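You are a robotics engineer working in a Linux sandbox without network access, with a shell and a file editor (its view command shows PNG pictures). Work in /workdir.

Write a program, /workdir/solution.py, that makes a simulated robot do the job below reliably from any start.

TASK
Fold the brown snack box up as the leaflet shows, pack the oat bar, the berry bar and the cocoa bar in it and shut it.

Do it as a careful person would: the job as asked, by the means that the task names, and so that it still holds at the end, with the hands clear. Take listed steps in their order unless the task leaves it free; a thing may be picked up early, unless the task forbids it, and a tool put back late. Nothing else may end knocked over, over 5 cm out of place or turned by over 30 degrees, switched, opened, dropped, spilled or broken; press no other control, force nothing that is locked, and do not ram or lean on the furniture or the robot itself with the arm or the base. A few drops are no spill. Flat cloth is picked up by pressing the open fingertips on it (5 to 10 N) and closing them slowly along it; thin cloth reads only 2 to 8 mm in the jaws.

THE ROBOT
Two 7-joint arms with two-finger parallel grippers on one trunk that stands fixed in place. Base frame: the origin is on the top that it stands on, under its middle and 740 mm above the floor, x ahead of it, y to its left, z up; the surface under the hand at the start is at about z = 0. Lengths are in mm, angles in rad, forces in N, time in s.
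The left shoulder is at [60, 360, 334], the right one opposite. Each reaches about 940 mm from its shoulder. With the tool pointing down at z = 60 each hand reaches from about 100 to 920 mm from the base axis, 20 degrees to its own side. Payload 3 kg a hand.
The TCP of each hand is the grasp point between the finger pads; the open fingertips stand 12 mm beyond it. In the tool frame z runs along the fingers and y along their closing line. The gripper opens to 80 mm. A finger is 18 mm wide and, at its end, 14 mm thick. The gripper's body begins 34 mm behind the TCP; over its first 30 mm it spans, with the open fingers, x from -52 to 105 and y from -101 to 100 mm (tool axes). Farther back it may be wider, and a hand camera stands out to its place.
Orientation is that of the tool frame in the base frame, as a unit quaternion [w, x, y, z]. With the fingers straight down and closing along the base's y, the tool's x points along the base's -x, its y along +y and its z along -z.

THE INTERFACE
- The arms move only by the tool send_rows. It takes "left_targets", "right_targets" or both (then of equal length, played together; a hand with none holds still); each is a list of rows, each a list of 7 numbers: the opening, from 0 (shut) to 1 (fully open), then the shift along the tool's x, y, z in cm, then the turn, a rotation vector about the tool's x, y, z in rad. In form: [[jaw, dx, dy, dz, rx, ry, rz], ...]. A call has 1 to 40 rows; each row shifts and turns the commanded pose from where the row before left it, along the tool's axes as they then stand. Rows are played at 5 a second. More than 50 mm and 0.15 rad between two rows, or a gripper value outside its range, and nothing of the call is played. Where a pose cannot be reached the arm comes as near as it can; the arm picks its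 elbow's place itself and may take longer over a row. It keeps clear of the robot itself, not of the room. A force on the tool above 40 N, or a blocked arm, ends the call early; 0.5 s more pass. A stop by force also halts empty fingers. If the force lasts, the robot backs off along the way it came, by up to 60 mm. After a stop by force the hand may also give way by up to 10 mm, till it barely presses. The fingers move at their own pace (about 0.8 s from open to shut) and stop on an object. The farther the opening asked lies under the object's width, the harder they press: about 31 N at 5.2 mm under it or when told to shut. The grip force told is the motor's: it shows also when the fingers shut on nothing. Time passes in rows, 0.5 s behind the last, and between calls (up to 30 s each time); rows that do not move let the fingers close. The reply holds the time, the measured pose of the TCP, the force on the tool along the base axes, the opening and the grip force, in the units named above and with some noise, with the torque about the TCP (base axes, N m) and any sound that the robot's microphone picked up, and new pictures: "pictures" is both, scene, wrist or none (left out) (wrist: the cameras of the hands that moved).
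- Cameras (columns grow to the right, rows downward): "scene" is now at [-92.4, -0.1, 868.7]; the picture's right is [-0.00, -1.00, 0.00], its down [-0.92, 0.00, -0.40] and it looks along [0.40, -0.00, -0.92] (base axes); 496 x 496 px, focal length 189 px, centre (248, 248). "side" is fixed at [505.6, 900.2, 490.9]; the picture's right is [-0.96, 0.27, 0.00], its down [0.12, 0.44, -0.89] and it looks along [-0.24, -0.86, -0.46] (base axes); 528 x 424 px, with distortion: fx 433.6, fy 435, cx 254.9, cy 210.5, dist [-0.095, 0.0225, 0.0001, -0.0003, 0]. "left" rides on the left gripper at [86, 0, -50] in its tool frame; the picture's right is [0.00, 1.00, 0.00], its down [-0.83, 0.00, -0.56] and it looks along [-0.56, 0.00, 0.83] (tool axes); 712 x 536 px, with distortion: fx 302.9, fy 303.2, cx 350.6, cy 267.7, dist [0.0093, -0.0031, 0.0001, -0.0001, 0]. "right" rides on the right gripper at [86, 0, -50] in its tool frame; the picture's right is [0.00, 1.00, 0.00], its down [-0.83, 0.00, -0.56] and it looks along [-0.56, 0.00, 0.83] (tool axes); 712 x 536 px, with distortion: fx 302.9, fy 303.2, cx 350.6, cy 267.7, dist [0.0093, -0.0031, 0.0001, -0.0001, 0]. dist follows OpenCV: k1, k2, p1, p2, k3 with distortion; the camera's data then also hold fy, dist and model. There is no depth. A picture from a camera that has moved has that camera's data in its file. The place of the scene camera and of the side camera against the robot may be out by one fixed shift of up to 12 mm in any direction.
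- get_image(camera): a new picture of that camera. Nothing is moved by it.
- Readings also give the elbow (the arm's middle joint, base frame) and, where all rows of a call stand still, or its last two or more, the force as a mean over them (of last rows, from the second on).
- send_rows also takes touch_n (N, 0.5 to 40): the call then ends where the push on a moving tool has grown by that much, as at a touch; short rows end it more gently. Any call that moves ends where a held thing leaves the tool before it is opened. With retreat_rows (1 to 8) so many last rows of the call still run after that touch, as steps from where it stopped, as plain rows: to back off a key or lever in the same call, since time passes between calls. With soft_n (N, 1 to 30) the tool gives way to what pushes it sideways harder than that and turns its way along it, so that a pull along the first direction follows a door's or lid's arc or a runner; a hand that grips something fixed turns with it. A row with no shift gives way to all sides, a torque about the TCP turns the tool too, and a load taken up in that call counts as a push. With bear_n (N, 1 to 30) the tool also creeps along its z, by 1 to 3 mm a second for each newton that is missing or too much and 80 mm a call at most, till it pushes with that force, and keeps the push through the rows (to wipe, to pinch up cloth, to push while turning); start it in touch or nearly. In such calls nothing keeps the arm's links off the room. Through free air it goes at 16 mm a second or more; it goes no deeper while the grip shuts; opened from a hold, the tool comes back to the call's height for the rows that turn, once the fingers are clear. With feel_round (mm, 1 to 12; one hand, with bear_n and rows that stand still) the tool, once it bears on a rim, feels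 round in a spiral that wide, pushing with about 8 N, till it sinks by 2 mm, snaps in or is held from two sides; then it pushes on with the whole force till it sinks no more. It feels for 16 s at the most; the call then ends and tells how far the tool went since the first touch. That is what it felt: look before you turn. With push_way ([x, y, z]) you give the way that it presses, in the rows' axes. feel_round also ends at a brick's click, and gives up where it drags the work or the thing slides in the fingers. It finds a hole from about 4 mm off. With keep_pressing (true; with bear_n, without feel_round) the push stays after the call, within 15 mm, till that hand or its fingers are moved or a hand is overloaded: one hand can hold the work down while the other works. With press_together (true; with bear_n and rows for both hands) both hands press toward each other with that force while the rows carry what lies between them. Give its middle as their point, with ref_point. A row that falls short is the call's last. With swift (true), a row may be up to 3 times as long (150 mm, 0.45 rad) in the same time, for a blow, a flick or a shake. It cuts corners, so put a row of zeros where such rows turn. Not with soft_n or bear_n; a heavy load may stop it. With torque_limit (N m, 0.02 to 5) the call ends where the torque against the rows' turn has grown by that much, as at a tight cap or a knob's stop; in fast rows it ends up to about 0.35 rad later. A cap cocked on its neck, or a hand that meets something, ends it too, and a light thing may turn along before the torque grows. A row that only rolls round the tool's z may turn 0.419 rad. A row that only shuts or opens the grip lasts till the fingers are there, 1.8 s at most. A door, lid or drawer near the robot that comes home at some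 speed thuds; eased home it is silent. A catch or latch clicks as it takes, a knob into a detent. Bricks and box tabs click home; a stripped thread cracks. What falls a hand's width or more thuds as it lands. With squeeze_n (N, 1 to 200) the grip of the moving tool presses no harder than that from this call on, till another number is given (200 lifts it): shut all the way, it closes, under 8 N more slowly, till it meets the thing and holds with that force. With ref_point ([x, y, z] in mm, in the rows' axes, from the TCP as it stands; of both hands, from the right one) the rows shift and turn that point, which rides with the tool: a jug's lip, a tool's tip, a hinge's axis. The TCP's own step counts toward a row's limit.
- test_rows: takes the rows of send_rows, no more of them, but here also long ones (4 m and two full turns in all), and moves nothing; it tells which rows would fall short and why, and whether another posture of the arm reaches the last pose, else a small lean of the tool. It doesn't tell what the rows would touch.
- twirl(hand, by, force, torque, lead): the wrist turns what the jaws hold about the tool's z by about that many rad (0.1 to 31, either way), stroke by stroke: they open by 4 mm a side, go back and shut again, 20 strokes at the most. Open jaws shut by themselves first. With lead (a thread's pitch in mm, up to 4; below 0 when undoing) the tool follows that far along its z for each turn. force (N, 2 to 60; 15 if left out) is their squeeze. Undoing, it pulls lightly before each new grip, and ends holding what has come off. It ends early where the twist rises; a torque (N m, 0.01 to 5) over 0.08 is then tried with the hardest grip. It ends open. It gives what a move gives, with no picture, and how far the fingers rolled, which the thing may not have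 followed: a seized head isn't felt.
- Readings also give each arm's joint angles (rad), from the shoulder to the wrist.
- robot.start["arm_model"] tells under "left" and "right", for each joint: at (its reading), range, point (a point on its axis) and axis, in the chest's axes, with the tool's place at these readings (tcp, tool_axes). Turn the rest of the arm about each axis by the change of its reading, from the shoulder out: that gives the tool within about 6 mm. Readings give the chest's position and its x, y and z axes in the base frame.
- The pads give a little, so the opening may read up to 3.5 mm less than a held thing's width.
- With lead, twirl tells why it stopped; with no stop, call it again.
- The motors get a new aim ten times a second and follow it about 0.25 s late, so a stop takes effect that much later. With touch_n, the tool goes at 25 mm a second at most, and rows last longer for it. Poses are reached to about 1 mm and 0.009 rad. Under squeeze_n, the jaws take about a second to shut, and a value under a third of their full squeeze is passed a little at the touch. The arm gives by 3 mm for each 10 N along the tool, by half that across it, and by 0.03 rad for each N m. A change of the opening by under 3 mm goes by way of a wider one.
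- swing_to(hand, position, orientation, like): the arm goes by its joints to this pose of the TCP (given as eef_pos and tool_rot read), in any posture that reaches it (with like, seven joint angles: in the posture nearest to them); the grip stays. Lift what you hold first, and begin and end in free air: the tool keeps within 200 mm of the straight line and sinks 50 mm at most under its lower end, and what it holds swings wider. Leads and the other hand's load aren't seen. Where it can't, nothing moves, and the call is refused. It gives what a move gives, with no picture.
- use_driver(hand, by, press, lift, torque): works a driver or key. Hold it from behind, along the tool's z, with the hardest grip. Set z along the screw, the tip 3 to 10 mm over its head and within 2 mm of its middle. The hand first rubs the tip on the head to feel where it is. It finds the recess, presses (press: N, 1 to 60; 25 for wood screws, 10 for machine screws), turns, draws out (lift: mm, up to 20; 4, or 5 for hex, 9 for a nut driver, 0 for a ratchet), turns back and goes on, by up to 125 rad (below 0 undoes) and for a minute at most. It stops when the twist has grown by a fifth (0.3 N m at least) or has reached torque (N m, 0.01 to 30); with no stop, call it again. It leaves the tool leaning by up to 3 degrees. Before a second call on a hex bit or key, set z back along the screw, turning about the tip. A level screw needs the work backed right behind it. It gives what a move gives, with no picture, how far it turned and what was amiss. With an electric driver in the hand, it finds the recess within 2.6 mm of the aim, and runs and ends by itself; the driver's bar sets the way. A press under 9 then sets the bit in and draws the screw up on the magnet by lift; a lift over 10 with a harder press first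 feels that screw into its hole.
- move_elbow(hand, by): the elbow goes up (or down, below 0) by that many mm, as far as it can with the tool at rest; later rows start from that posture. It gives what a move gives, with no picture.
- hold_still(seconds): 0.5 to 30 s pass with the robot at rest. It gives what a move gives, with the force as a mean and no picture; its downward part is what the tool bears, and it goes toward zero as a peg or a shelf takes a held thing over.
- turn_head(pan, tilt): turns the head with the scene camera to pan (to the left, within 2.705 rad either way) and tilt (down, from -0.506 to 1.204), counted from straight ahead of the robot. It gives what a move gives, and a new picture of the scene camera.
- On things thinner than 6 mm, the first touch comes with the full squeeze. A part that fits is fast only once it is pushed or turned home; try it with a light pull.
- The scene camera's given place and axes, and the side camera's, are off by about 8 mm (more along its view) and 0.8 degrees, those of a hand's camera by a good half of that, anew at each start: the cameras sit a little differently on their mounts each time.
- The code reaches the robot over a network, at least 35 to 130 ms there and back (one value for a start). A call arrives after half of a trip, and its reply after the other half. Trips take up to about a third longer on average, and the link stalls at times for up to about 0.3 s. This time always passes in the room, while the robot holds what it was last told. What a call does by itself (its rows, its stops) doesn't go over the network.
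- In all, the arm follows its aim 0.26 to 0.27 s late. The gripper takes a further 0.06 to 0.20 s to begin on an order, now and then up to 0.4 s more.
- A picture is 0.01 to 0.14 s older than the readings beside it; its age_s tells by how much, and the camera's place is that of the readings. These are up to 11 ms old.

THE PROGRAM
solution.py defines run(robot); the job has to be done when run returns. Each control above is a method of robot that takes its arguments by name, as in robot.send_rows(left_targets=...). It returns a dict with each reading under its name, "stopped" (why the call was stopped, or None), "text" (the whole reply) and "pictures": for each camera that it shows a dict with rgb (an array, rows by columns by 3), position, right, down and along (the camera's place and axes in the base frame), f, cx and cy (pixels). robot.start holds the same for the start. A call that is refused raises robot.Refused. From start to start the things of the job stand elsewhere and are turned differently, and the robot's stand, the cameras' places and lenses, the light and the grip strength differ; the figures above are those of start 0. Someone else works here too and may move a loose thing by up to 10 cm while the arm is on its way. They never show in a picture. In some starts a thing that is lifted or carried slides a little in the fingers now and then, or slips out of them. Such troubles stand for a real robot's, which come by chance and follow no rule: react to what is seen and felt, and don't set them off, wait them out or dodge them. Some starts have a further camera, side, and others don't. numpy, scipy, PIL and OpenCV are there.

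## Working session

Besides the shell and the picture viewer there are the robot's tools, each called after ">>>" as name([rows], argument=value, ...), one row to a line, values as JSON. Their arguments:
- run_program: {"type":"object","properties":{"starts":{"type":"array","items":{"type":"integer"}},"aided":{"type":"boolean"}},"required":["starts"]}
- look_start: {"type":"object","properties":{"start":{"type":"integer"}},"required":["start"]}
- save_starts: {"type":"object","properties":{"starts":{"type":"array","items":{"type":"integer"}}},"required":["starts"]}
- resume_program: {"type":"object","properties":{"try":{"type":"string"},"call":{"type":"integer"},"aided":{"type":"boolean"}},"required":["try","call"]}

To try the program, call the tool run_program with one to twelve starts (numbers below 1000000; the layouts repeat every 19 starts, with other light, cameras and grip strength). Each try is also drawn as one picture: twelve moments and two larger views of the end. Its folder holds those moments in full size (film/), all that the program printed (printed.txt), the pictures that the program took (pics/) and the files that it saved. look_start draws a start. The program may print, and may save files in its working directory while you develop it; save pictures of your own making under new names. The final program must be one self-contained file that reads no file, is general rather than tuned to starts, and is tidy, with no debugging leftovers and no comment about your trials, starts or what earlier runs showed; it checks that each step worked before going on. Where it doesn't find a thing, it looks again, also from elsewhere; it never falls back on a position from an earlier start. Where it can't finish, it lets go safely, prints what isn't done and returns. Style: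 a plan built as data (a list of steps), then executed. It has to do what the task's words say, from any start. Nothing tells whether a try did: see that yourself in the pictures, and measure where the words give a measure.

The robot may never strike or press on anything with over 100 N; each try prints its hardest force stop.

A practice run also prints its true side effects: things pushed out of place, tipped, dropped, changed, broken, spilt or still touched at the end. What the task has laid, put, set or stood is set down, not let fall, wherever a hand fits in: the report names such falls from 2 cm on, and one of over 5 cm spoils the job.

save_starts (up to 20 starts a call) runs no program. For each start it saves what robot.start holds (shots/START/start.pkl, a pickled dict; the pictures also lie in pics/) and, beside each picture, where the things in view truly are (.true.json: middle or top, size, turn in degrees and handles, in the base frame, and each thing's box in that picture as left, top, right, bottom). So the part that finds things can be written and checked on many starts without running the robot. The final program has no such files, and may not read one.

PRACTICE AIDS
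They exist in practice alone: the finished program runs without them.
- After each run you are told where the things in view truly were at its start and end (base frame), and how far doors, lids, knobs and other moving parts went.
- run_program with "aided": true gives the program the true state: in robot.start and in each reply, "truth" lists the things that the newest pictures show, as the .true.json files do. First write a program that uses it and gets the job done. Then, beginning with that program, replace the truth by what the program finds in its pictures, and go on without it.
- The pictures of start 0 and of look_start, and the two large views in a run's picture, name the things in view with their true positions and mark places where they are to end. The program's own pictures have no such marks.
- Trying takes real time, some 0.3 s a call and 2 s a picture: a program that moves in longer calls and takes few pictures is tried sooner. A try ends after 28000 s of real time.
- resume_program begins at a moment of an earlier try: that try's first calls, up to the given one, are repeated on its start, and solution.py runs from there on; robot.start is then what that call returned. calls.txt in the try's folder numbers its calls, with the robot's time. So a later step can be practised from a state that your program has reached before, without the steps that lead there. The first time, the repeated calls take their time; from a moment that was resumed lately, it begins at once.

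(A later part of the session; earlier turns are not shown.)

```bash
cd /workdir && ls && cat core.py && cat bot.py && cat ops.py && cat mk.sh
```

```text
bot.py
core.py
dev.py
kin.py
lay.py
lib0.py
mk.sh
mont.py
ops.py
ov.py
panda.py
pics
runs
scan.py
shots
solution.py
start0
tips.py
import math
import numpy as np
from scipy.spatial.transform import Rotation
np.set_printoptions(suppress=True,precision=1,linewidth=200)
X,Y,Z=np.eye(3)
def vec(*a): return np.array(a,float)
def unit(v):
    v=np.asarray(v,float); return v/np.linalg.norm(v)
def rot(axis,deg): return Rotation.from_rotvec(unit(axis)*math.radians(deg)).as_matrix()
def down(deg): return rot(Z,deg)@np.diag([1.,-1,-1])
def rotvec(R): return Rotation.from_matrix(R).as_rotvec()
def sin(d): return math.sin(math.radians(d))
def cos(d): return math.cos(math.radians(d))
def q2R(q): return Rotation.from_quat([q[1],q[2],q[3],q[0]]).as_matrix()
def R2q(R):
    q=Rotation.from_matrix(R).as_quat(); return [float(q[3]),float(q[0]),float(q[1]),float(q[2])]
OTHER={'left':'right','right':'left'}
DH=[(0,334,0),(0,0,-90),(0,316,90),(82.5,0,90),(-82.5,384,-90),(0,0,90),(88,0,90)]
SIGN={'right':vec(1,1,1,-1,1,-1,1),'left':vec(-1,1,-1,-1,-1,-1,-1)}
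ZERO=vec(0,0,0,0,0,math.pi,0)
LIM=np.array([[-2.86234,2.86234],[-1.72788,1.72788],[-2.86234,2.86234],[0.10472,3.03687],[-2.86234,2.86234],[-0.57596,3.12414],[-3.64774,2.07694]])
BASE={'left':vec(60,360,0),'right':vec(60,-360,0)}
TOOL=np.array([[-1,0,0,0],[0,-1,0,0],[0,0,1,207],[0,0,0,1.]])
def frames(h,q):
    T=np.eye(4); T[:3,3]=BASE[h]; out=[T]
    for (a,d,al),t in zip(DH,SIGN[h]*q+ZERO):
        ca,sa,c,s=round(cos(al)),round(sin(al)),math.cos(t),math.sin(t)
        T=T@np.array([[c,-s,0,a],[s*ca,c*ca,-sa,-sa*d],[s*sa,c*sa,ca,ca*d],[0,0,0,1]]); out.append(T)
    return np.array(out+[T@TOOL])
def fk(h,q):
    T=frames(h,q)[-1]; return T[:3,3],T[:3,:3]
def turn_of(R):
    v=vec(R[2,1]-R[1,2],R[0,2]-R[2,0],R[1,0]-R[0,1])/2; s=math.sqrt(v@v); c=(np.trace(R)-1)/2
    if s<1e-3: return v if c>0 else rotvec(R)
    return v/s*math.atan2(s,c)
def jac(h,F):
    A=F[1:8,:3,2]*SIGN[h][:,None]; d=(F[8,:3,3]-F[1:8,:3,3])/300
    return np.vstack([(A[:,[1,2,0]]*d[:,[2,0,1]]-A[:,[2,0,1]]*d[:,[1,2,0]]).T,A.T])
def ik(h,p,R,q,rest=None):
    for k in range(40):
        F=frames(h,q); e=np.r_[(p-F[8,:3,3])/300,turn_of(R@F[8,:3,:3].T)]
        pulling=rest is not None and k<12
        if np.abs(e).max()<3e-4 and not pulling: return q
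        J=jac(h,F); P=J.T@np.linalg.inv(J@J.T+1e-5*np.eye(6)); dq=P@e
        if pulling: dq+=0.7*(np.eye(7)-P@J)@(rest-q)
        q=q+dq*min(1,0.4/(np.abs(dq).max()+1e-9))
    return None
def margin(q): return np.minimum(q-LIM[:,0],LIM[:,1]-q).min()
BALLS=np.array([(0,0,0,20,75),(0,0,0,80,65),(0,0,0,140,58),(0,-70,30,25,55),(0,-70,-30,25,55),
 (1,0,-75,0,56),(1,0,-30,0,60),(1,0,-25,-70,58),(1,0,0,-130,60),
 (2,0,0,30,58),(2,0,0,75,56),(2,0,-70,25,58),(2,0,-130,0,58),(2,0,-180,0,56),
 (3,0,0,-100,58),(3,25,15,-55,56),(3,82,58,0,54),(3,82,25,0,55),
 (4,0,0,25,55),(4,0,0,58,54),(4,-55,50,15,56),(4,-82,100,0,57),
 (5,0,35,0,50),(5,0,82,0,49),(5,0,0,-230,56),(5,0,35,-180,52),(5,0,72,-135,34),(5,0,85,-95,32),(5,0,88,-55,38),
 (6,0,0,5,50),(6,45,0,0,50),(6,88,38,0,45),(6,88,-10,0,46),(7,0,0,70,46),(7,0,55,85,28),(7,0,-55,85,28)]
 +[(8,0,y,z,r) for y in (-80,-60,-40,-20,0,20,40,60,80) for z,r in ((-55,23),(-85,28))]
 +[(8,-35,0,-54,21),(8,-35,0,-70,21),(8,45,0,-88,14),(8,66,0,-78,12),(8,88,0,-66,23)]
 +[(9,0,s*y,z,r) for s in (1,-1) for y,z,r in ((8,3,10),(10,-18,13))],float)
LINK=BALLS[:,0].astype(int); RAD=BALLS[:,4]
def balls(h,q,jaw=1.0):
    F=frames(h,q)[np.minimum(LINK,8)]; p=BALLS[:,1:4].copy()
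    p[LINK==9,1]+=np.sign(p[LINK==9,1])*40*jaw
    return np.einsum('nij,nj->ni',F[:,:3,:3],p)+F[:,:3,3]
MAST=np.array([(0,0,15,48),(0,0,55,40),(50,10,90,18),(50,-10,90,18),(20,0,90,28),(-20,0,90,28),(-60,0,90,28),(-100,0,90,28)]+[(-6-0.195*(z-100),0,z,21) for z in range(110,860,20)],float)
def gap(a,ra,b,rb): return (np.sqrt(((a[:,None]-b[None])**2).sum(2))-ra[:,None]-rb[None]).min()
# panel: parent, hinge point, outward direction, outline
def mirror(name,parent,hinge,out,outline):
    o={}
    for tag,s in (('+',1),('-',-1)):
        o[name+tag]=(parent.replace('*',tag),(s*hinge[0],hinge[1]),(s*out[0],out[1]),[(s*u,v) for u,v in outline][::s])
    return o
def sym(half): return half+[(-u,v) for u,v in half[::-1]]
PANELS={'floor':(None,(0,0),(0,0),sym([(86.3,-91.5),(86.3,91.5)])),
 **mirror('side','floor',(86.3,0),(1,0),[(86.3,-89),(135.3,-89),(135.3,89),(86.3,89)]),
 **mirror('front ear','side*',(112,88),(0,1),[(90.5,89),(133,89),(133,129.5),(123,149.5),(90.5,149.5)]),
 **mirror('back ear','side*',(112,-88),(0,-1),[(91.5,-89),(91.5,-143.5),(123,-143.5),(133,-123.5),(133,-89)]),
 'front':('floor',(0,91.5),(0,1),sym([(88.5,91.5),(88.5,138.5)])),
 'top':('front',(0,138.5),(0,1),sym([(86,138.5),(86,145.6)])),
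 'inner':('top',(0,145.6),(0,1),sym([(84.5,145.6),(82,192.5)])),
 'back':('floor',(0,-91.5),(0,-1),sym([(88.5,-139),(88.5,-91.5)])),
 'lid':('back',(0,-139),(0,-1),sym([(84,-312),(84,-139)])),
 'flap':('lid',(0,-312),(0,-1),sym([(67,-353),(78,-312)])),
 **mirror('wing','lid',(82,-225),(1,0),[(84,-306),(123,-291),(123,-187),(106,-159),(92,-147),(84,-145)])}
class Box:
    def __init__(s,xy=(0,0),yaw=0,angles=None):
        s.xy=np.array(xy[:2],float); s.yaw=yaw; s.angles={n:0.0 for n in PANELS if n!='floor'}; s.angles.update(angles or {})
    @property
    def R(s): return rot(Z,s.yaw)
    def at(s,*p): return np.r_[s.xy,0]+s.R@np.array(p[0] if len(p)==1 else p,float)
    def local(s,p): return s.R.T@(p-np.r_[s.xy,0])
    def poses(s):
        T={'floor':(s.R,np.r_[s.xy,0])}
        for n,(par,hg,out,_) in PANELS.items():
            if par:
                R0,t0=T[par]; R=rot(np.cross((*out,0),Z),s.angles[n]); h=vec(*hg,1.5)
                T[n]=(R0@R,t0+R0@(h-R@h))
        return T
    def plates(s):
        out=[]
        for n,(R,t) in s.poses().items():
            o=np.array(PANELS[n][3]); lo,hi=o.min(0),o.max(0)
            out.append((R,t+R@vec(*(lo+hi)/2,1.5),vec(*(hi-lo)/2,1.5)))
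        return [np.array(a) for a in zip(*out)]
def plate_gap(P,r,plates):
    R,c,half=plates
    d=np.abs(np.einsum('mnk,mkj->mnj',P[None]-c[:,None],R))-half[:,None]
    return (np.linalg.norm(np.maximum(d,0),axis=2)+np.minimum(d.max(2),0)-r).min()
class Room:
    def __init__(s): s.easel=None; s.plates=None
    def easel_gap(s,P,r):
        if s.easel is None: return 999
        c,yaw=s.easel; L=(P-np.r_[c,0])@rot(Z,yaw)
        d=np.c_[-0.808*(L[:,0]+96.5)+0.589*L[:,2],L[:,0]-96.5,np.abs(L[:,1])-210]
        top=L[:,2]-265
        side=np.hypot(np.maximum(np.maximum(d[:,:2].max(1),top),0),np.maximum(d[:,2],0))
        return (side+np.minimum(d.max(1),0)-r).min()
    def gaps(s,h,q,jaw,other,card=True):
        P=balls(h,q,jaw); mv=LINK>=2; far=LINK>=5; g={}
        g['mast']=gap(P[mv],RAD[mv],MAST[:,:3],MAST[:,3])
        g['self']=gap(P[far],RAD[far],P[LINK<=1],RAD[LINK<=1])
        if other is not None: g['other']=gap(P[mv],RAD[mv],other,RAD)
        g['easel']=s.easel_gap(P[mv],RAD[mv])
        body=mv&(LINK<9) if not card else mv
        g['table']=(P[body,2]-RAD[body]).min()
        if s.plates is not None: g['box']=plate_gap(P[body&far],RAD[body&far],s.plates)
        g['joint']=margin(q)*200
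        return g
def between(a,b,step=40,turn=0.14):
    rv=rotvec(a[1].T@b[1]); n=max(1,math.ceil(max(np.linalg.norm(b[0]-a[0])/step,np.linalg.norm(rv)/turn)))
    return [(a[0]+(b[0]-a[0])*k/n,a[1]@Rotation.from_rotvec(rv*k/n).as_matrix()) for k in range(1,n+1)]
def seed(h,p,R,swivel=0.0):
    d=p-R[:,2]*207-BASE[h]; az=math.atan2(d[1],d[0]); sg=SIGN[h][0]
    rel=sg*(math.atan2(R[1,0],R[0,0])-az)
    q7=(math.pi-rel+3.927)%(2*math.pi)-3.927
    return vec(sg*az-1.2*swivel,-0.3*abs(swivel)+0.1,1.2*swivel,2.5,0.6*swivel,0.6,q7)
def postures(h,p,R,swivels=(0,0.3,-0.3,0.6,-0.6,0.9,-0.9)):
    for sw in swivels:
        s=seed(h,p,R,sw); q=ik(h,p,R,s,s)
        if q is not None and margin(q)>0.02: yield q
def follow(h,q,poses):
    out=[]; last=fk(h,q)
    for pose in poses:
        for p,R in between(last,pose,40,0.25):
            q=ik(h,p,R,q)
            if q is None: return None
            out.append(q)
        last=pose
    return out
EASEL=(np.array([513.,0]),0)
NAMES={'left side':'side+','right side':'side-','left front ear':'front ear+','right front ear':'front ear-','left back ear':'back ear+','right back ear':'back ear-','front wall':'front','wall top':'top','inner wall':'inner','back wall':'back','lid':'lid','lid flap':'flap','left lid wing':'wing+','right lid wing':'wing-'}
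class Bot:
    def __init__(s,robot):
        s.r=robot; s.last=robot.start; s.room=Room(); s.room.easel=EASEL; s.box=Box(); s.rng=np.random.default_rng(0)
        s.jaw={h:min(1.0,max(0.0,robot.start[h+'_width']/80)) for h in OTHER}
        for h in s.jaw:
            if s.jaw[h]<0.06: s.jaw[h]=0.0
        s.aim={h:s.pose(h) for h in OTHER}; s.things={}
        s.note(robot.start)
    def note(s,r):
        piv=[]
        for t in r.get('truth') or []:
            n=t['name'].replace('brown snack box','').strip(); s.things[n]=t
            if n=='leaflet': s.room.easel=(np.array(t['centre'][:2]),t['yaw']+90)
            if n=='': s.box.xy=np.array(t['centre'][:2]); s.box.yaw=(t['yaw']+360)%360-180; s.tilt=t['tilt']; piv.append((vec(0,0,0),t['centre']))
            if n in NAMES: s.box.angles[NAMES[n]]=t['now']
        if piv:
            T=Box(angles=s.box.angles).poses()
            for t in r['truth']:
                n=NAMES.get(t['name'].replace('brown snack box','').strip())
                if n in ('side+','side-','front','back','lid','flap','top','inner') and (n in ('side+','side-','front','back') or abs(t['pivot'][2])<3):
                    R,o=T[n]; piv.append((o+R@vec(*PANELS[n][1],1.5),t['pivot']))
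            if len(piv)>3:
                a=np.array([p[0][:2] for p in piv]); b=np.array([p[1][:2] for p in piv]); za=(a-a.mean(0))@[1,1j]; zb=(b-b.mean(0))@[1,1j]
                yaw=np.degrees(np.angle((zb*za.conj()).sum()))
                if abs(yaw-s.box.yaw)<0.7: s.box.yaw=yaw; s.box.xy=b.mean(0)-rot(Z,yaw)[:2,:2]@a.mean(0)
        s.room.plates=s.box.plates()
    def pose(s,h): return np.array(s.last[h+'_eef_pos'],float), q2R(s.last[h+'_tool_rot'])
    def q(s,h): return np.array(s.last[h+'_joint angles'])
    def F(s,h): return s.box.R.T@np.array(s.last[h+'_contact_force'])
    def tell(s):
        for l in s.last['text'].split('\n'):
            if not l.startswith(('left_','right_','left joints','right joints','clock','chest','head','left joints','right joints','stops so far','hardest')): ('changed by as much' in l) or print('   >',l[:110])
    def st(s,tag=''):
        print(tag,*[f"| {h[0]} {s.box.local(s.pose(h)[0])} F {s.F(h)} w {s.last[h+'_width']}" for h in OTHER])
    def rows(s,h,wps,step):
        last=s.aim[h]; out=[]
        for w in wps:
            seg=between(last,w,step); j0=s.jaw[h]; j1=w[2] if len(w)>2 else j0
            for k,pose in enumerate(seg):
                out.append([float(x) for x in (j0+(j1-j0)*(k+1)/len(seg),*(last[1].T@(pose[0]-last[0])/10),*rotvec(last[1].T@pose[1]))]); last=pose
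            s.jaw[h]=j1
        return out
    def go(s,h,*wps,step=40,still=0,way=None,**kw):
        rows=s.rows(h,wps,step); rows+=[[s.jaw[h],0,0,0,0,0,0]]*still
        if way is not None: kw['push_way']=[float(x) for x in s.aim[h][1].T@way]
        for i in range(0,len(rows),40):
            s.last=s.r.send_rows(**{h+'_targets':rows[i:i+40]},pictures='none',**kw); s.tell()
            bad=s.last['stopped'] or 'out of reach' in s.last['text']
            if bad: break
        want=wps[-1][:2] if wps else s.aim[h]; p,R=s.pose(h); F=np.array(s.last[h+'_contact_force'])
        if np.linalg.norm(F)>2: p=p-R@(vec(.15,.15,.3)*(R.T@F))
        if bad: s.aim[h]=(p,R if np.linalg.norm(rotvec(R.T@want[1]))>0.02 else want[1])
        elif 'bear_n' in kw or (np.linalg.norm(F)<2 and np.abs(p-want[0]).max()>1.6): s.aim[h]=(p,want[1])
        else: s.aim[h]=want
        return not bad
    def grip(s,h,jaw,**kw):
        s.jaw[h]=jaw; return s.go(h,still=1,**kw)
    def bx(s,cam='scene'):
        r=s.r.get_image(camera=cam); s.note(r)
        seen=[NAMES.get(t['name'].replace('brown snack box','').strip()) for t in r['truth']]
        print('   BOX',s.box.xy,round(s.box.yaw,1),'tilt',s.tilt,{n+('' if n in seen else '?'):round(a) for n,a in s.box.angles.items() if abs(a)>1.5})
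    def land(s,h,p,R,n=3,depth=8):
        s.go(h,(p+[0,0,6],R)); s.go(h,(p-[0,0,depth],R),step=2,touch_n=n)
        return s.pose(h)[0]
    def keep(s,h,n=25,still=10): s.go(h,still=still,bear_n=n,keep_pressing=True)
    def others(s,h): return balls(OTHER[h],s.q(OTHER[h]),s.jaw[OTHER[h]])
    def clear(s,h,qs,card=True,other=None):
        other=s.others(h) if other is None else other; out={}
        for q in qs:
            for k,v in s.room.gaps(h,q,s.jaw[h],other,card).items(): out[k]=min(out.get(k,999),round(v))
        return out
    def choose(s,h,poses):
        best=None
        for q in postures(h,*poses[0][:2]):
            qs=follow(h,q,poses)
            if qs is None: continue
            g=s.clear(h,qs,False); sc=min(min(v for k,v in g.items() if k not in('box','table')),40)-2*np.abs(q-seed(h,*poses[0][:2])).sum()
            if best is None or sc>best[0]: best=(sc,q,g)
        print('   posture',h,best and {k:v for k,v in best[2].items() if v<30})
        return best[1]
    def route(s,h,goal):
        other=s.others(h); start=s.q(h)
        room=lambda q: s.room.gaps(h,q,s.jaw[h],other)
        g0,g1=room(start),room(goal); need={k:min(6 if k=='joint' else 25,g0[k]-2,g1[k]-2) for k in g0}
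        def free(a,b):
            n=int(np.abs(b-a).max()/0.04)+2; ts=np.linspace(0,1,n); ts=ts[np.argsort(np.abs(ts-0.5))]
            return all(all(v>=need[k] for k,v in room(a+(b-a)*t).items()) for t in np.r_[ts[::5],ts])
        if free(start,goal): return [goal]
        def raised(q):
            out=[q]
            for d in (0.2,0.4,0.6,0.9):
                for dq in (vec(0,-d,0,0,0,d,0),vec(0,-d*0.7,0,-d*0.5,0,d*1.2,0)):
                    if margin(q+dq)>0.05 and free(q,q+dq): out.append(q+dq)
            return out
        A,B=raised(start),raised(goal)
        for a,b in sorted(((a,b) for a in A for b in B),key=lambda w:np.abs(w[0]-start).sum()+np.abs(w[1]-goal).sum()):
            if free(a,b): return [w for w in (a,b) if w is not start and w is not goal]+[goal]
        trees=[[(a,[a]) for a in A],[(b,[b]) for b in B]]
        for k in range(600):
            me,you=trees[k%2],trees[1-k%2]; n,path=me[s.rng.integers(len(me))]; w=n+s.rng.normal(0,0.3,7)
            if not free(n,w): continue
            me.append((w,path+[w])); m,p2=min(you,key=lambda t:np.abs(t[0]-w).sum())
            if free(w,m):
                p=(path+[w]+p2[::-1]) if k%2==0 else (p2+[w]+path[::-1])
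                return [w for w in p if w is not start and w is not goal]+[goal]
        raise RuntimeError('no route')
    def swing(s,h,goal):
        r=s.route(h,goal)
        for q in r:
            p,R=fk(h,q); s.last=s.r.swing_to(hand=h,position=[float(x) for x in p],orientation=R2q(R),like=[float(x) for x in q]); s.tell()
            if np.abs(s.q(h)-q).max()>0.06: print('   swing off',(s.q(h)-q).round(2).tolist())
        s.aim[h]=s.pose(h)
    def reach(s,h,*poses):
        s.swing(h,s.choose(h,poses))
    def park(s,h):
        sg=1 if h=='left' else -1
        s.reach(h,(vec(330,sg*420,340),down(180)))
    def P(s,u,v,z,R,*jaw): return (s.box.at(u,v,z),s.box.R@R,*jaw)
def rise(b,h,z=110):
    p,R=b.aim[h]
    if p[2]<z: b.go(h,(vec(p[0],p[1],z),R))
def hold(b,h,u,v,az,jaw=1.0,n=25,lean=None):
    R=(rot(X,-2) if lean is None else lean)@down(az)
    if b.jaw[h]!=jaw: b.grip(h,jaw)
    b.reach(h,b.P(u,v,85,R),b.P(u,v,16,R)); b.go(h,b.P(u,v,19,R)); b.keep(h,n,still=10)
def lifter(b,h,az,t,flip=False):
    n=rot(Z,az)@X; s=rot(Z,az)@Y
    R=rot(Z,az)@rot(Y,-1.5)@rot(X,4)@down(180 if flip else 0); face=vec(8.7 if flip else -8.7,0,12.2)
    B=lambda d,z: b.P(*(n*d+s*t+Z*z-R@face),R)
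    def now():
        p=b.box.local(b.pose(h)[0]+b.pose(h)[1]@face); return p@n,p[2]
    return B,now,-b.box.R@n
def lift_wall(b,h,name,az,t,H,L,top,push=15):
    B,now,way=lifter(b,h,az,t)
    if b.jaw[h]: b.grip(h,0)
    b.reach(h,B(H+L+6,70),B(H+L+6,1),B(H+L*cos(top),40)); b.bx(h)
    for k in range(4):
        a0=b.box.angles[name]
        if a0>6: break
        b.go(h,B(H+L+5,4)); b.go(h,still=5,bear_n=3)
        b.go(h,still=8,bear_n=push,way=way); d,z=now(); print(' edge',round(d,1),round(z,1),b.F(h))
        b.go(h,*[B(d-push*.15-L*(1-cos(a)),z+L*sin(a)) for a in range(5,46,5)],bear_n=push,way=way); print(' top',np.array(now()),b.F(h))
        b.go(h,B(H+L+8,now()[1])); b.bx(h)
    b.go(h,B(H+L*cos(a0)+5,max(2.5,L*sin(a0)-12))); b.go(h,still=6,bear_n=7,way=way); d,z=now(); print(' edge',round(d,1),round(z,1),b.F(h))
    if a0<50: b.go(h,*[B(d-1+L*(cos(a)-cos(a0)),z+L*(sin(a)-sin(a0))) for a in np.arange(a0+5,58,5)],bear_n=7,way=way)
    r=L-8; arc=lambda a: B(H+r*cos(a)+1.5*sin(a),1.5+r*sin(a)-1.5*cos(a))
    path=[B(H+L*cos(72)+1.5,L*sin(72)-9)]+[arc(a) for a in list(range(90,top,12))+[top]]
    b.go(h,*path,step=8); b.bx(h); b.last=b.r.hold_still(seconds=10)
    b.go(h,*path[::-1],step=10); b.go(h,B(H+L*cos(50)+5,L-8),B(H+L*cos(50)+5,L+30)); b.bx(h)
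def fold_ear(b,h,su,sv,R,top=150):
    name=('front' if sv>0 else 'back')+' ear'+('+' if su>0 else '-'); wall=b.box.angles['side'+name[-1]]
    uh=86.3+40*cos(wall); r=42
    outline=np.array([R@vec(x,y,12.2)+R@vec(0,np.sign(y)*k*.27,-k) for x in (-8.7,8.7) for y in (-14.3,14.3) for k in (0,16)])
    def at(a,gap=0,z=32):
        along=vec(-su*sin(a),sv*cos(a),0); out=vec(su*cos(a),sv*sin(a),0)
        mid=outline.mean(0); reach=((mid-outline)@out).max()
        p=vec(su*uh,sv*88,0)+along*r+out*(1.5+gap+reach)-mid*[1,1,0]
        return b.P(p[0],p[1],z-outline[:,2].min(),R)
    if b.jaw[h]: b.grip(h,0)
    path=[at(a) for a in list(range(0,top,12))+[top]]
    b.reach(h,at(0,8,70),at(0,8),path[4],path[8],path[-1])
    b.go(h,at(0,8),*path,step=10); b.bx(h); b.last=b.r.hold_still(seconds=10)
    b.go(h,*path[::-1][:7],step=12); b.go(h,at(75,0,70)); b.bx(h)
def carry(b,h,u,v,az,goal,z=34):
    R=down(az); b.grip(h,0.5)
    b.reach(h,b.P(u,v,85,R),b.P(u,v,z,R),(goal.at(u,v,z),goal.R@R)); b.go(h,b.P(u,v,z,R)); b.grip(h,0)
    b.go(h,(goal.at(u,v,z),goal.R@R),step=15); b.grip(h,0.5); rise(b,h); b.bx(h)
cat core.py bot.py ops.py > solution.py; cat >> solution.py
```

```bash
cd /workdir && tail -n 40 solution.py && tail -n 5 runs/037_start11/calls.txt && cat dev.py && cat mont.py
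```

```text
        b.go(h,still=8,bear_n=push,way=way); d,z=now(); print(' edge',round(d,1),round(z,1),b.F(h))
        b.go(h,*[B(d-push*.15-L*(1-cos(a)),z+L*sin(a)) for a in range(5,46,5)],bear_n=push,way=way); print(' top',np.array(now()),b.F(h))
        b.go(h,B(H+L+8,now()[1])); b.bx(h)
    b.go(h,B(H+L*cos(a0)+5,max(2.5,L*sin(a0)-12))); b.go(h,still=6,bear_n=7,way=way); d,z=now(); print(' edge',round(d,1),round(z,1),b.F(h))
    if a0<50: b.go(h,*[B(d-1+L*(cos(a)-cos(a0)),z+L*(sin(a)-sin(a0))) for a in np.arange(a0+5,58,5)],bear_n=7,way=way)
    r=L-8; arc=lambda a: B(H+r*cos(a)+1.5*sin(a),1.5+r*sin(a)-1.5*cos(a))
    path=[B(H+L*cos(72)+1.5,L*sin(72)-9)]+[arc(a) for a in list(range(90,top,12))+[top]]
    b.go(h,*path,step=8); b.bx(h); b.last=b.r.hold_still(seconds=10)
    b.go(h,*path[::-1],step=10); b.go(h,B(H+L*cos(50)+5,L-8),B(H+L*cos(50)+5,L+30)); b.bx(h)
def fold_ear(b,h,su,sv,R,top=150):
    name=('front' if sv>0 else 'back')+' ear'+('+' if su>0 else '-'); wall=b.box.angles['side'+name[-1]]
    uh=86.3+40*cos(wall); r=42
    outline=np.array([R@vec(x,y,12.2)+R@vec(0,np.sign(y)*k*.27,-k) for x in (-8.7,8.7) for y in (-14.3,14.3) for k in (0,16)])
    def at(a,gap=0,z=32):
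        along=vec(-su*sin(a),sv*cos(a),0); out=vec(su*cos(a),sv*sin(a),0)
        mid=outline.mean(0); reach=((mid-outline)@out).max()
        p=vec(su*uh,sv*88,0)+along*r+out*(1.5+gap+reach)-mid*[1,1,0]
        return b.P(p[0],p[1],z-outline[:,2].min(),R)
    if b.jaw[h]: b.grip(h,0)
    path=[at(a) for a in list(range(0,top,12))+[top]]
    b.reach(h,at(0,8,70),at(0,8),path[4],path[8],path[-1])
    b.go(h,at(0,8),*path,step=10); b.bx(h); b.last=b.r.hold_still(seconds=10)
    b.go(h,*path[::-1][:7],step=12); b.go(h,at(75,0,70)); b.bx(h)
def carry(b,h,u,v,az,goal,z=34):
    R=down(az); b.grip(h,0.5)
    b.reach(h,b.P(u,v,85,R),b.P(u,v,z,R),(goal.at(u,v,z),goal.R@R)); b.go(h,b.P(u,v,z,R)); b.grip(h,0)
    b.go(h,(goal.at(u,v,z),goal.R@R),step=15); b.grip(h,0.5); rise(b,h); b.bx(h)
def run(robot):
    b=Bot(robot); b.bx('right'); b.bx()
    rise(b,'right')
    b.park('right')
    hold(b,'left',50,-20,0)
    lift_wall(b,'right','side-',180,65,86.3,49,136)
    rise(b,'left'); b.park('left'); b.park('right')
    hold(b,'left',45,45,0)
    fold_ear(b,'right',-1,-1,rot(Y,15)@down(180))
    rise(b,'left'); b.park('left'); b.park('right')
    hold(b,'left',-45,45,180)
    fold_ear(b,'right',1,-1,down(0))
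    rise(b,'left'); b.park('left'); b.park('right'); b.bx()
131 396.6 s send_rows
132 396.6 s get_image
133 397.9 s send_rows
134 398.9 s send_rows
135 398.9 s get_image
import numpy as np, json, cv2, pickle, glob, os
from PIL import Image
def loadpic(path):
    c=json.load(open(path+'.json')); c={k:(np.array(v) if isinstance(v,list) else v) for k,v in c.items()}
    c['rgb']=np.array(Image.open(path+'.png').convert('RGB')); return c
def project(c,P):
    P=np.asarray(P,float); d=P-c['position']
    z=d@c['along']; x=(d@c['right'])/z; y=(d@c['down'])/z
    if 'dist' in c:
        k1,k2,p1,p2,k3=c['dist']; r2=x*x+y*y; k=1+k1*r2+k2*r2*r2+k3*r2**3
        x,y=x*k+2*p1*x*y+p2*(r2+2*x*x), y*k+p1*(r2+2*y*y)+2*p2*x*y
    return np.stack([c['f']*x+c['cx'],c.get('fy',c['f'])*y+c['cy']],-1),z
def ortho(c,o,yaw,xr,yr,z,res):
    xs=np.arange(xr[0],xr[1],res); ys=np.arange(yr[0],yr[1],res)
    X,Y=np.meshgrid(xs,ys,indexing='ij')
    cs,sn=np.cos(yaw),np.sin(yaw)
    P=np.stack([o[0]+cs*X-sn*Y,o[1]+sn*X+cs*Y,np.full_like(X,z)],-1)
    uv,d=project(c,P); uv[d<1]=-10
    return cv2.remap(c['rgb'],uv[...,0].astype('f4'),uv[...,1].astype('f4'),cv2.INTER_CUBIC)
import sys
from PIL import Image, ImageDraw
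import glob
def mont(files,out='pics/m.png',cols=3,rot=True,scale=1.0):
    ims=[]
    for f in files:
        im=Image.open(f).convert('RGB')
        if rot and ('left' in f or 'right' in f): im=im.rotate(180)
        if scale!=1: im=im.resize((int(im.width*scale),int(im.height*scale)),Image.LANCZOS)
        ImageDraw.Draw(im).text((3,3),f.split('/')[-1],fill=(255,255,0)); ims.append(im)
    w=max(i.width for i in ims); h=max(i.height for i in ims)
    W=Image.new('RGB',(w*min(cols,len(ims)),h*((len(ims)+cols-1)//cols)))
    for i,m in enumerate(ims): W.paste(m,((i%cols)*w,(i//cols)*h))
    W.save(out)
if __name__=='__main__':
    a=sys.argv[1:]; kw={}
    while a[0].startswith('-'):
        k=a.pop(0)
        if k=='-c': kw['cols']=int(a.pop(0))
        if k=='-s': kw['scale']=float(a.pop(0))
        if k=='-o': kw['out']=a.pop(0)
        if k=='-n': kw['rot']=False
    mont(a,**kw)
```

>>> resume_program(try="runs/037_start11", call=135, aided=true)

```text
start 11: the program crashed; ended at 467 s after 52 calls; force stops 1, the hardest at 40 N; side effects: sb box is still touched; sb box front is still touched; picture: runs/038_start11/film.png
truly, at the start (base frame, mm): brown snack box middle [141.0, 140.0, 2.0], turned 174.0 degrees; oat bar middle [505.0, 546.0, 10.0], turned 57.0 degrees; brown snack box inside top [141.0, 139.0, 3.0], turned 174.0 degrees; berry bar middle [324.0, 508.0, 10.0], turned -12.0 degrees; cocoa bar middle [488.0, -316.0, 10.0], turned -10.0 degrees; charging chart middle [761.0, 50.0, 133.0], turned 90.0 degrees; battery pack middle [500.0, 370.0, 13.0], turned -168.0 degrees; leaflet middle [478.0, 29.0, 133.0], turned -81.0 degrees; brown snack box left front ear middle [263.0, 245.0, 2.0], turned to -0.0 degrees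 (shut 90.0, open 0.0); brown snack box inner wall middle [159.0, 308.0, 2.0], turned to 0.0 degrees (shut 90.0, open 0.0); brown snack box wall top middle [157.0, 282.0, 2.0], turned to -0.0 degrees (shut 90.0, open 0.0)
truly, at the end (base frame, mm): brown snack box middle [268.0, 2.0, 2.0], turned 175.0 degrees; oat bar middle [505.0, 546.0, 10.0], turned 57.0 degrees; brown snack box inside top [268.0, 0.0, 3.0], turned 175.0 degrees; berry bar middle [324.0, 508.0, 10.0], turned -12.0 degrees; cocoa bar middle [488.0, -316.0, 10.0], turned -10.0 degrees; brown snack box left side middle [358.0, -6.0, 25.0], turned to 80.9 degrees (shut 90.0, open 0.0); brown snack box front wall middle [278.0, 117.0, 2.0], turned to 0.0 degrees (shut 90.0, open 0.0); brown snack box left front ear middle [369.0, 111.0, 25.0], turned to -1.1 degrees (shut 90.0, open 0.0); brown snack box wall top middle [281.0, 143.0, 2.0], turned to 0.0 degrees (shut 90.0, open 0.0); brown snack box inner wall middle [283.0, 170.0, 2.0], turned to -0.0 degrees (shut 90.0, open 0.0); brown snack box right side middle [158.0, 11.0, 2.0], turned to 0.2 degrees (shut 90.0, open 0.0); brown snack box left back ear middle [349.0, -120.0, 25.0], turned to -1.1 degrees (shut 90.0, open 0.0); brown snack box back wall middle [258.0, -113.0, 2.0], turned to -0.0 degrees (shut 90.0, open 0.0); brown snack box right front ear middle [169.0, 128.0, 2.0], turned to 0.1 degrees (shut 90.0, open 0.0); leaflet middle [510.0, 42.0, 133.0], turned -81.0 degrees; brown snack box right back ear middle [149.0, -103.0, 2.0], turned to 0.2 degrees (shut 90.0, open 0.0)
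truly, parts that move: brown snack box left front ear turns from 90 (shut) to 0 (open) degrees: -0 at the start, -3.3 to -0 on the way, -1.1 at the end; brown snack box inner wall turns from 90 (shut) to 0 (open) degrees: 0 at the start, 0 to 0 on the way, -0 at the end; brown snack box wall top turns from 90 (shut) to 0 (open) degrees: -0 at the start, -0 to -0 on the way, 0 at the end; brown snack box left side turns from 90 (shut) to 0 (open) degrees: 76.8 at the start, 63.5 to 136.1 on the way, 80.9 at the end; brown snack box right side turns from 90 (shut) to 0 (open) degrees: 0.3 at the start, 0.2 to 0.3 on the way, 0.2 at the end; brown snack box left back ear turns from 90 (shut) to 0 (open) degrees: 0.2 at the start, -3.3 to 0.2 on the way, -1.1 at the end; brown snack box front wall turns from 90 (shut) to 0 (open) degrees: 0 at the start, 0 to 0.1 on the way, 0 at the end; brown snack box right front ear turns from 90 (shut) to 0 (open) degrees: 0.1 at the start, 0.1 to 0.1 on the way, 0.1 at the end
 1 (row 1: the arm would meet the other arm; sho
   BOX [268.   2.] -5.1 tilt 0 {'side+': 81}
   > right hand out of reach, approached as far as the arm can: row 1 (row 1: the arm would meet the other arm; sho
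   > right hand out of reach, approached as far as the arm can: row 3 (row 3: the arm would meet the robot's body; 
   > right hand out of reach, approached as far as the arm can: row 1 (row 1: the arm would meet the robot's body; 
 edge 69.2 146.3 [ 0.3  0.6 -0.8]
   > right hand out of reach, approached as far as the arm can: row 1 (row 1: the arm would meet the robot's body; 
 top [ 69.3 146.3] [-0.8 -0.4  0.2]
   > right hand out of reach, approached as far as the arm can: row 1 (row 1: the arm would meet the other arm; sho
   BOX [268.   2.] -5.1 tilt 0 {'side+': 81}
   > right hand out of reach, approached as far as the arm can: row 1 (row 1: the arm would meet the other arm; sho
   > right hand out of reach, approached as far as the arm can: row 1 (row 1: the arm would meet the robot's body; 
 edge 74.2 146.4 [ 0.3  0.2 -0.7]
   > right hand out of reach, approached as far as the arm can: row 1 (row 1: the arm would meet the robot's body; 
   > right hand out of reach, approached as far as the arm can: row 1 (row 1: the arm would meet the other arm; sho
   BOX [268.   2.] -5.1 tilt 0 {'side+': 81}
   > right hand out of reach, approached as far as the arm can: row 1 (row 1: the arm would meet the other arm; sho
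   > right hand out of reach, approached as far as the arm can: row 1 (row 1: the arm would meet the other arm; sho
   BOX [268.   2.] -5.1 tilt 0 {'side+': 81}
   posture left {}
   posture right {}
   posture left {'easel': 25, 'box': 26}
   posture right None
Traceback (most recent call last):
  File "solution.py", line 326, in run
    fold_ear(b,'right',-1,-1,rot(Y,15)@down(180))
    ~~~~~~~~^^^^^^^^^^^^^^^^^^^^^^^^^^^^^^^^^^^^^
  File "solution.py", line 311, in fold_ear
    b.reach(h,at(0,8,70),at(0,8),path[4],path[8],path[-1])
    ~~~~~~~^^^^^^^^^^^^^^^^^^^^^^^^^^^^^^^^^^^^^^^^^^^^^^^
  File "solution.py", line 264, in reach
    s.swing(h,s.choose(h,poses))
              ~~~~~~~~^^^^^^^^^
  File "solution.py", line 230, in choose
    return best[1]
           ~~~~^^^
TypeError: 'NoneType' object is not subscriptable
```

View /workdir/start0/pics/000_scene.png

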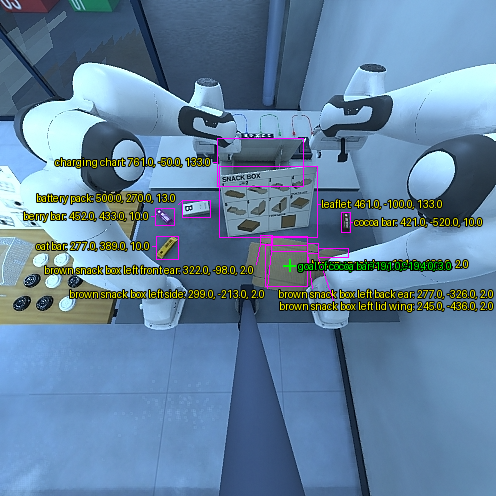

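```bash
cd /workdir && head -n 30 runs/038_start11/printed.txt | cut -c1-220; ls runs/038_start11/film runs/038_start11/pics | head -60
```

```text
   BOX [268.6   1. ] -5.3 tilt 0 {'side+': 81}
   BOX [268.6   1. ] -5.3 tilt 0 {'side+': 81}
   posture right {}
   posture left {'box': 23}
   posture right {'mast': -13, 'other': 9, 'joint': 20}
   > the left forearm leant on something, up to 16 N
   > stopped (left hand): the force on the tool passed its limit at 40 N (the readings are from after the stop); th
   swing off [-0.67, 0.0, 0.41, -0.04, -0.17, 0.17, -0.85]
   > the left forearm leant on something, up to 9 N
   > stopped (left hand): the arm was blocked (hand on something outside); the commanded pose is now the measured o
   swing off [-0.5, -0.47, 0.36, -0.03, -0.21, 0.7, -0.69]
   BOX [268.    2.1] -5.1 tilt 0 {'side+': 81}
   > right hand out of reach, approached as far as the arm can: row 2 (row 2: the arm would meet the other arm; sho
   > right hand out of reach, approached as far as the arm can: row 1 (row 1: the arm would meet the robot's body; 
 edge 69.5 151.4 [-0.4 -0.6  0.4]
   > right hand out of reach, approached as far as the arm can: row 1 (row 1: the arm would meet the robot's body; 
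 top [ 69.5 151.4] [ 0.3 -1.1  0.2]
   > right hand out of reach, approached as far as the arm can: row 1 (row 1: the arm would meet the other arm; sho
   BOX [268.   2.] -5.1 tilt 0 {'side+': 81}
   > right hand out of reach, approached as far as the arm can: row 1 (row 1: the arm would meet the other arm; sho
   > right hand out of reach, approached as far as the arm can: row 1 (row 1: the arm would meet the robot's body; 
   > right hand out of reach, approached as far as the arm can: row 1 (row 1: the arm would meet the robot's body; 
 edge 68.2 150.4 [0.5 0.7 0.1]
   > right hand out of reach, approached as far as the arm can: row 1 (row 1: the arm would meet the robot's body; 
 top [ 68.3 150.4] [ 0.2 -1.  -0.5]
   > right hand out of reach, approached as far as the arm can: row 1 (row 1: the arm would meet the other arm; sho
   BOX [268.   2.] -5.1 tilt 0 {'side+': 81}
   > right hand out of reach, approached as far as the arm can: row 1 (row 1: the arm would meet the other arm; sho
   > right hand out of reach, approached as far as the arm can: row 2 (row 2: the arm would meet the robot's body; 
   > right hand out of reach, approached as far as the arm can: row 1 (row 1: the arm would meet the robot's body; 
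runs/038_start11/film:
00_100s.png
01_106s.png
02_124s.png
03_150s.png
04_217s.png
05_254s.png
06_315s.png
07_345s.png
08_399s.png
09_399s.png
10_450s.png
11_467s.png

runs/038_start11/pics:
173_right.json
173_right.png
174_right.json
174_right.png
175_scene.json
175_scene.png
186_right.json
186_right.png
193_right.json
193_right.png
199_right.json
199_right.png
205_right.json
205_right.png
211_right.json
211_right.png
216_right.json
216_right.png
221_right.json
221_right.png
```

View /workdir/runs/038_start11/film.png

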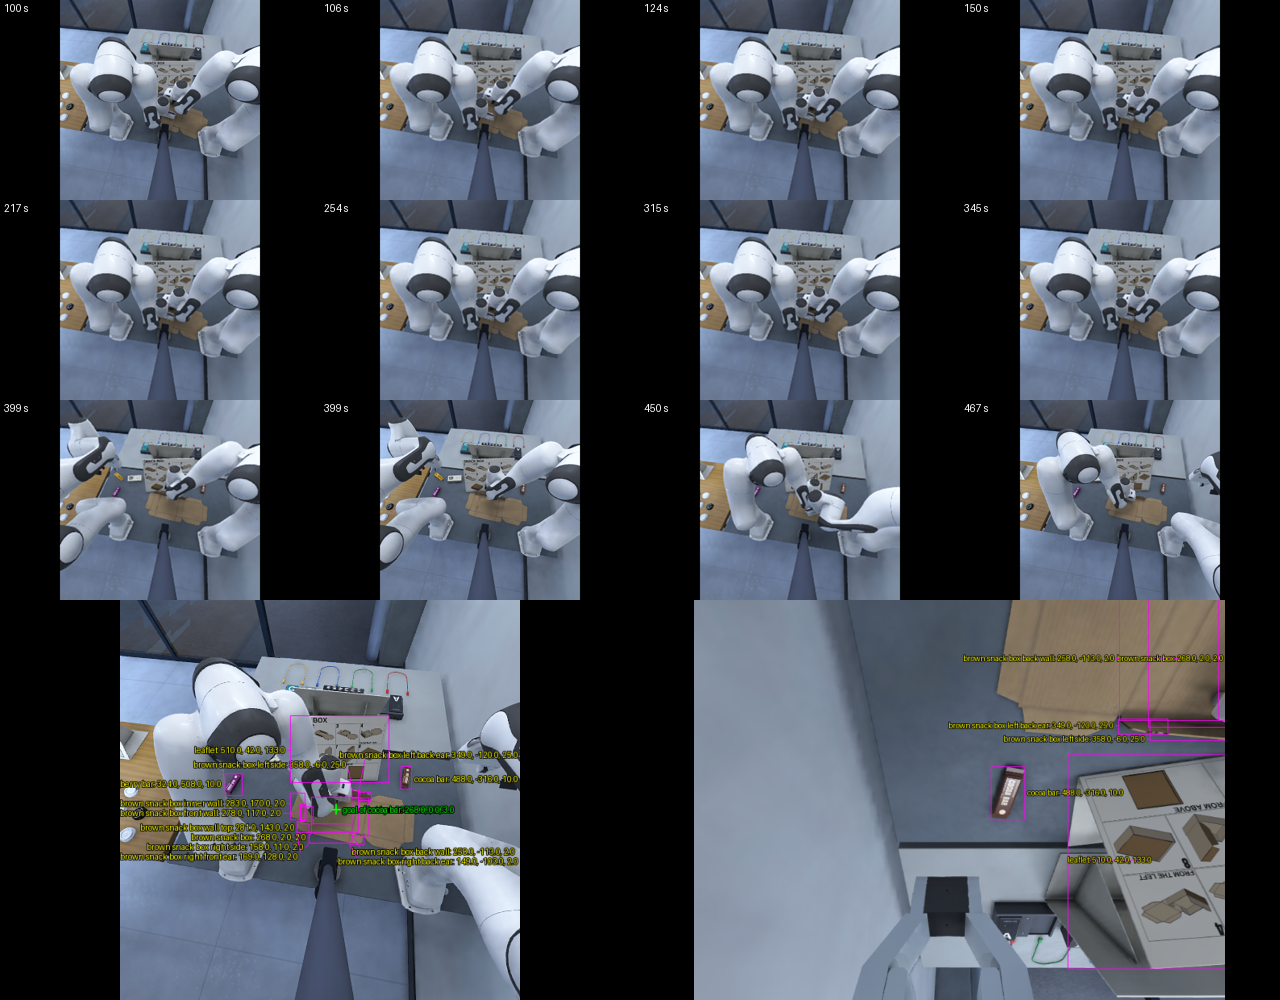

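```bash
cd /workdir && cat lay.py && python3 lay.py >/dev/null; ls pics | head -50
```

```text
import json,glob,numpy as np,cv2
def layout(s):
    T={}
    for f in glob.glob(f'shots/{s}/pics/*.true.json'):
        for t in json.load(open(f))['things']:
            if 'yaw' in t and 'centre' in t and not (t['name']=='battery pack' and t['centre'][0]>800): T[t['name']]=t
    return T
half=[(0,195),(84,192),(88.5,146),(88.5,91),(90.5,149),(133,140),(135,88),(135,-88),(133,-143),(88,-143),(84,-140),(123,-187),(123,-291),(82,-306),(67,-353),(0,-353)]
OUT=np.array(half+[(-u,v) for u,v in half[::-1]],float)
def draw(s,sc=0.3):
    T=layout(s); W,H=int(1500*sc),int(850*sc); im=np.full((H,W,3),255,'u1')
    px=lambda P: np.c_[(750-P[:,1])*sc,(720-P[:,0])*sc].round().astype('i4')
    def tf(P,c,a): a=np.radians(a); return P@np.array([[np.cos(a),np.sin(a)],[-np.sin(a),np.cos(a)]])+np.array(c[:2])
    for n,t in T.items():
        if n=='brown snack box':
            cv2.fillPoly(im,[px(tf(OUT,t['centre'],t['yaw']-180))],(120,170,210)); col=(0,60,120)
        else: col={'oat bar':(0,200,230),'berry bar':(200,0,160),'cocoa bar':(20,40,80)}.get(n,(120,120,120))
        a,b=t['size'][0]/2,t['size'][1]/2
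        cv2.polylines(im,[px(tf(np.array([[a,b],[-a,b],[-a,-b],[a,-b]]),t['centre'],t['yaw']))],True,col,2 if 'bar' in n else 1)
    for c,r in (((-15,0),55),((50,360),90),((50,-360),90)): cv2.circle(im,tuple(int(x) for x in px(np.array([c],float))[0]),int(r*sc),(0,0,0),1)
    cv2.putText(im,str(s),(5,20),0,0.7,(0,0,0),2); cv2.rectangle(im,(0,0),(W-1,H-1),(0,0,0))
    return im
if __name__=='__main__':
    ims=[draw(s) for s in range(19)]; ims.append(ims[0]*0+255)
    cv2.imwrite('pics/lay.png',np.vstack([np.hstack(ims[i:i+4]) for i in range(0,20,4)]))
    for s in range(19):
        T=layout(s); f=lambda n:(T[n]['centre'][:2],T[n]['yaw']) if n in T else None
        print(s,f('brown snack box'),f('leaflet'),f('battery pack'),f('charging chart'))
lay.png
m.png
m2.png
o7.png
o8.png
o9.png
```

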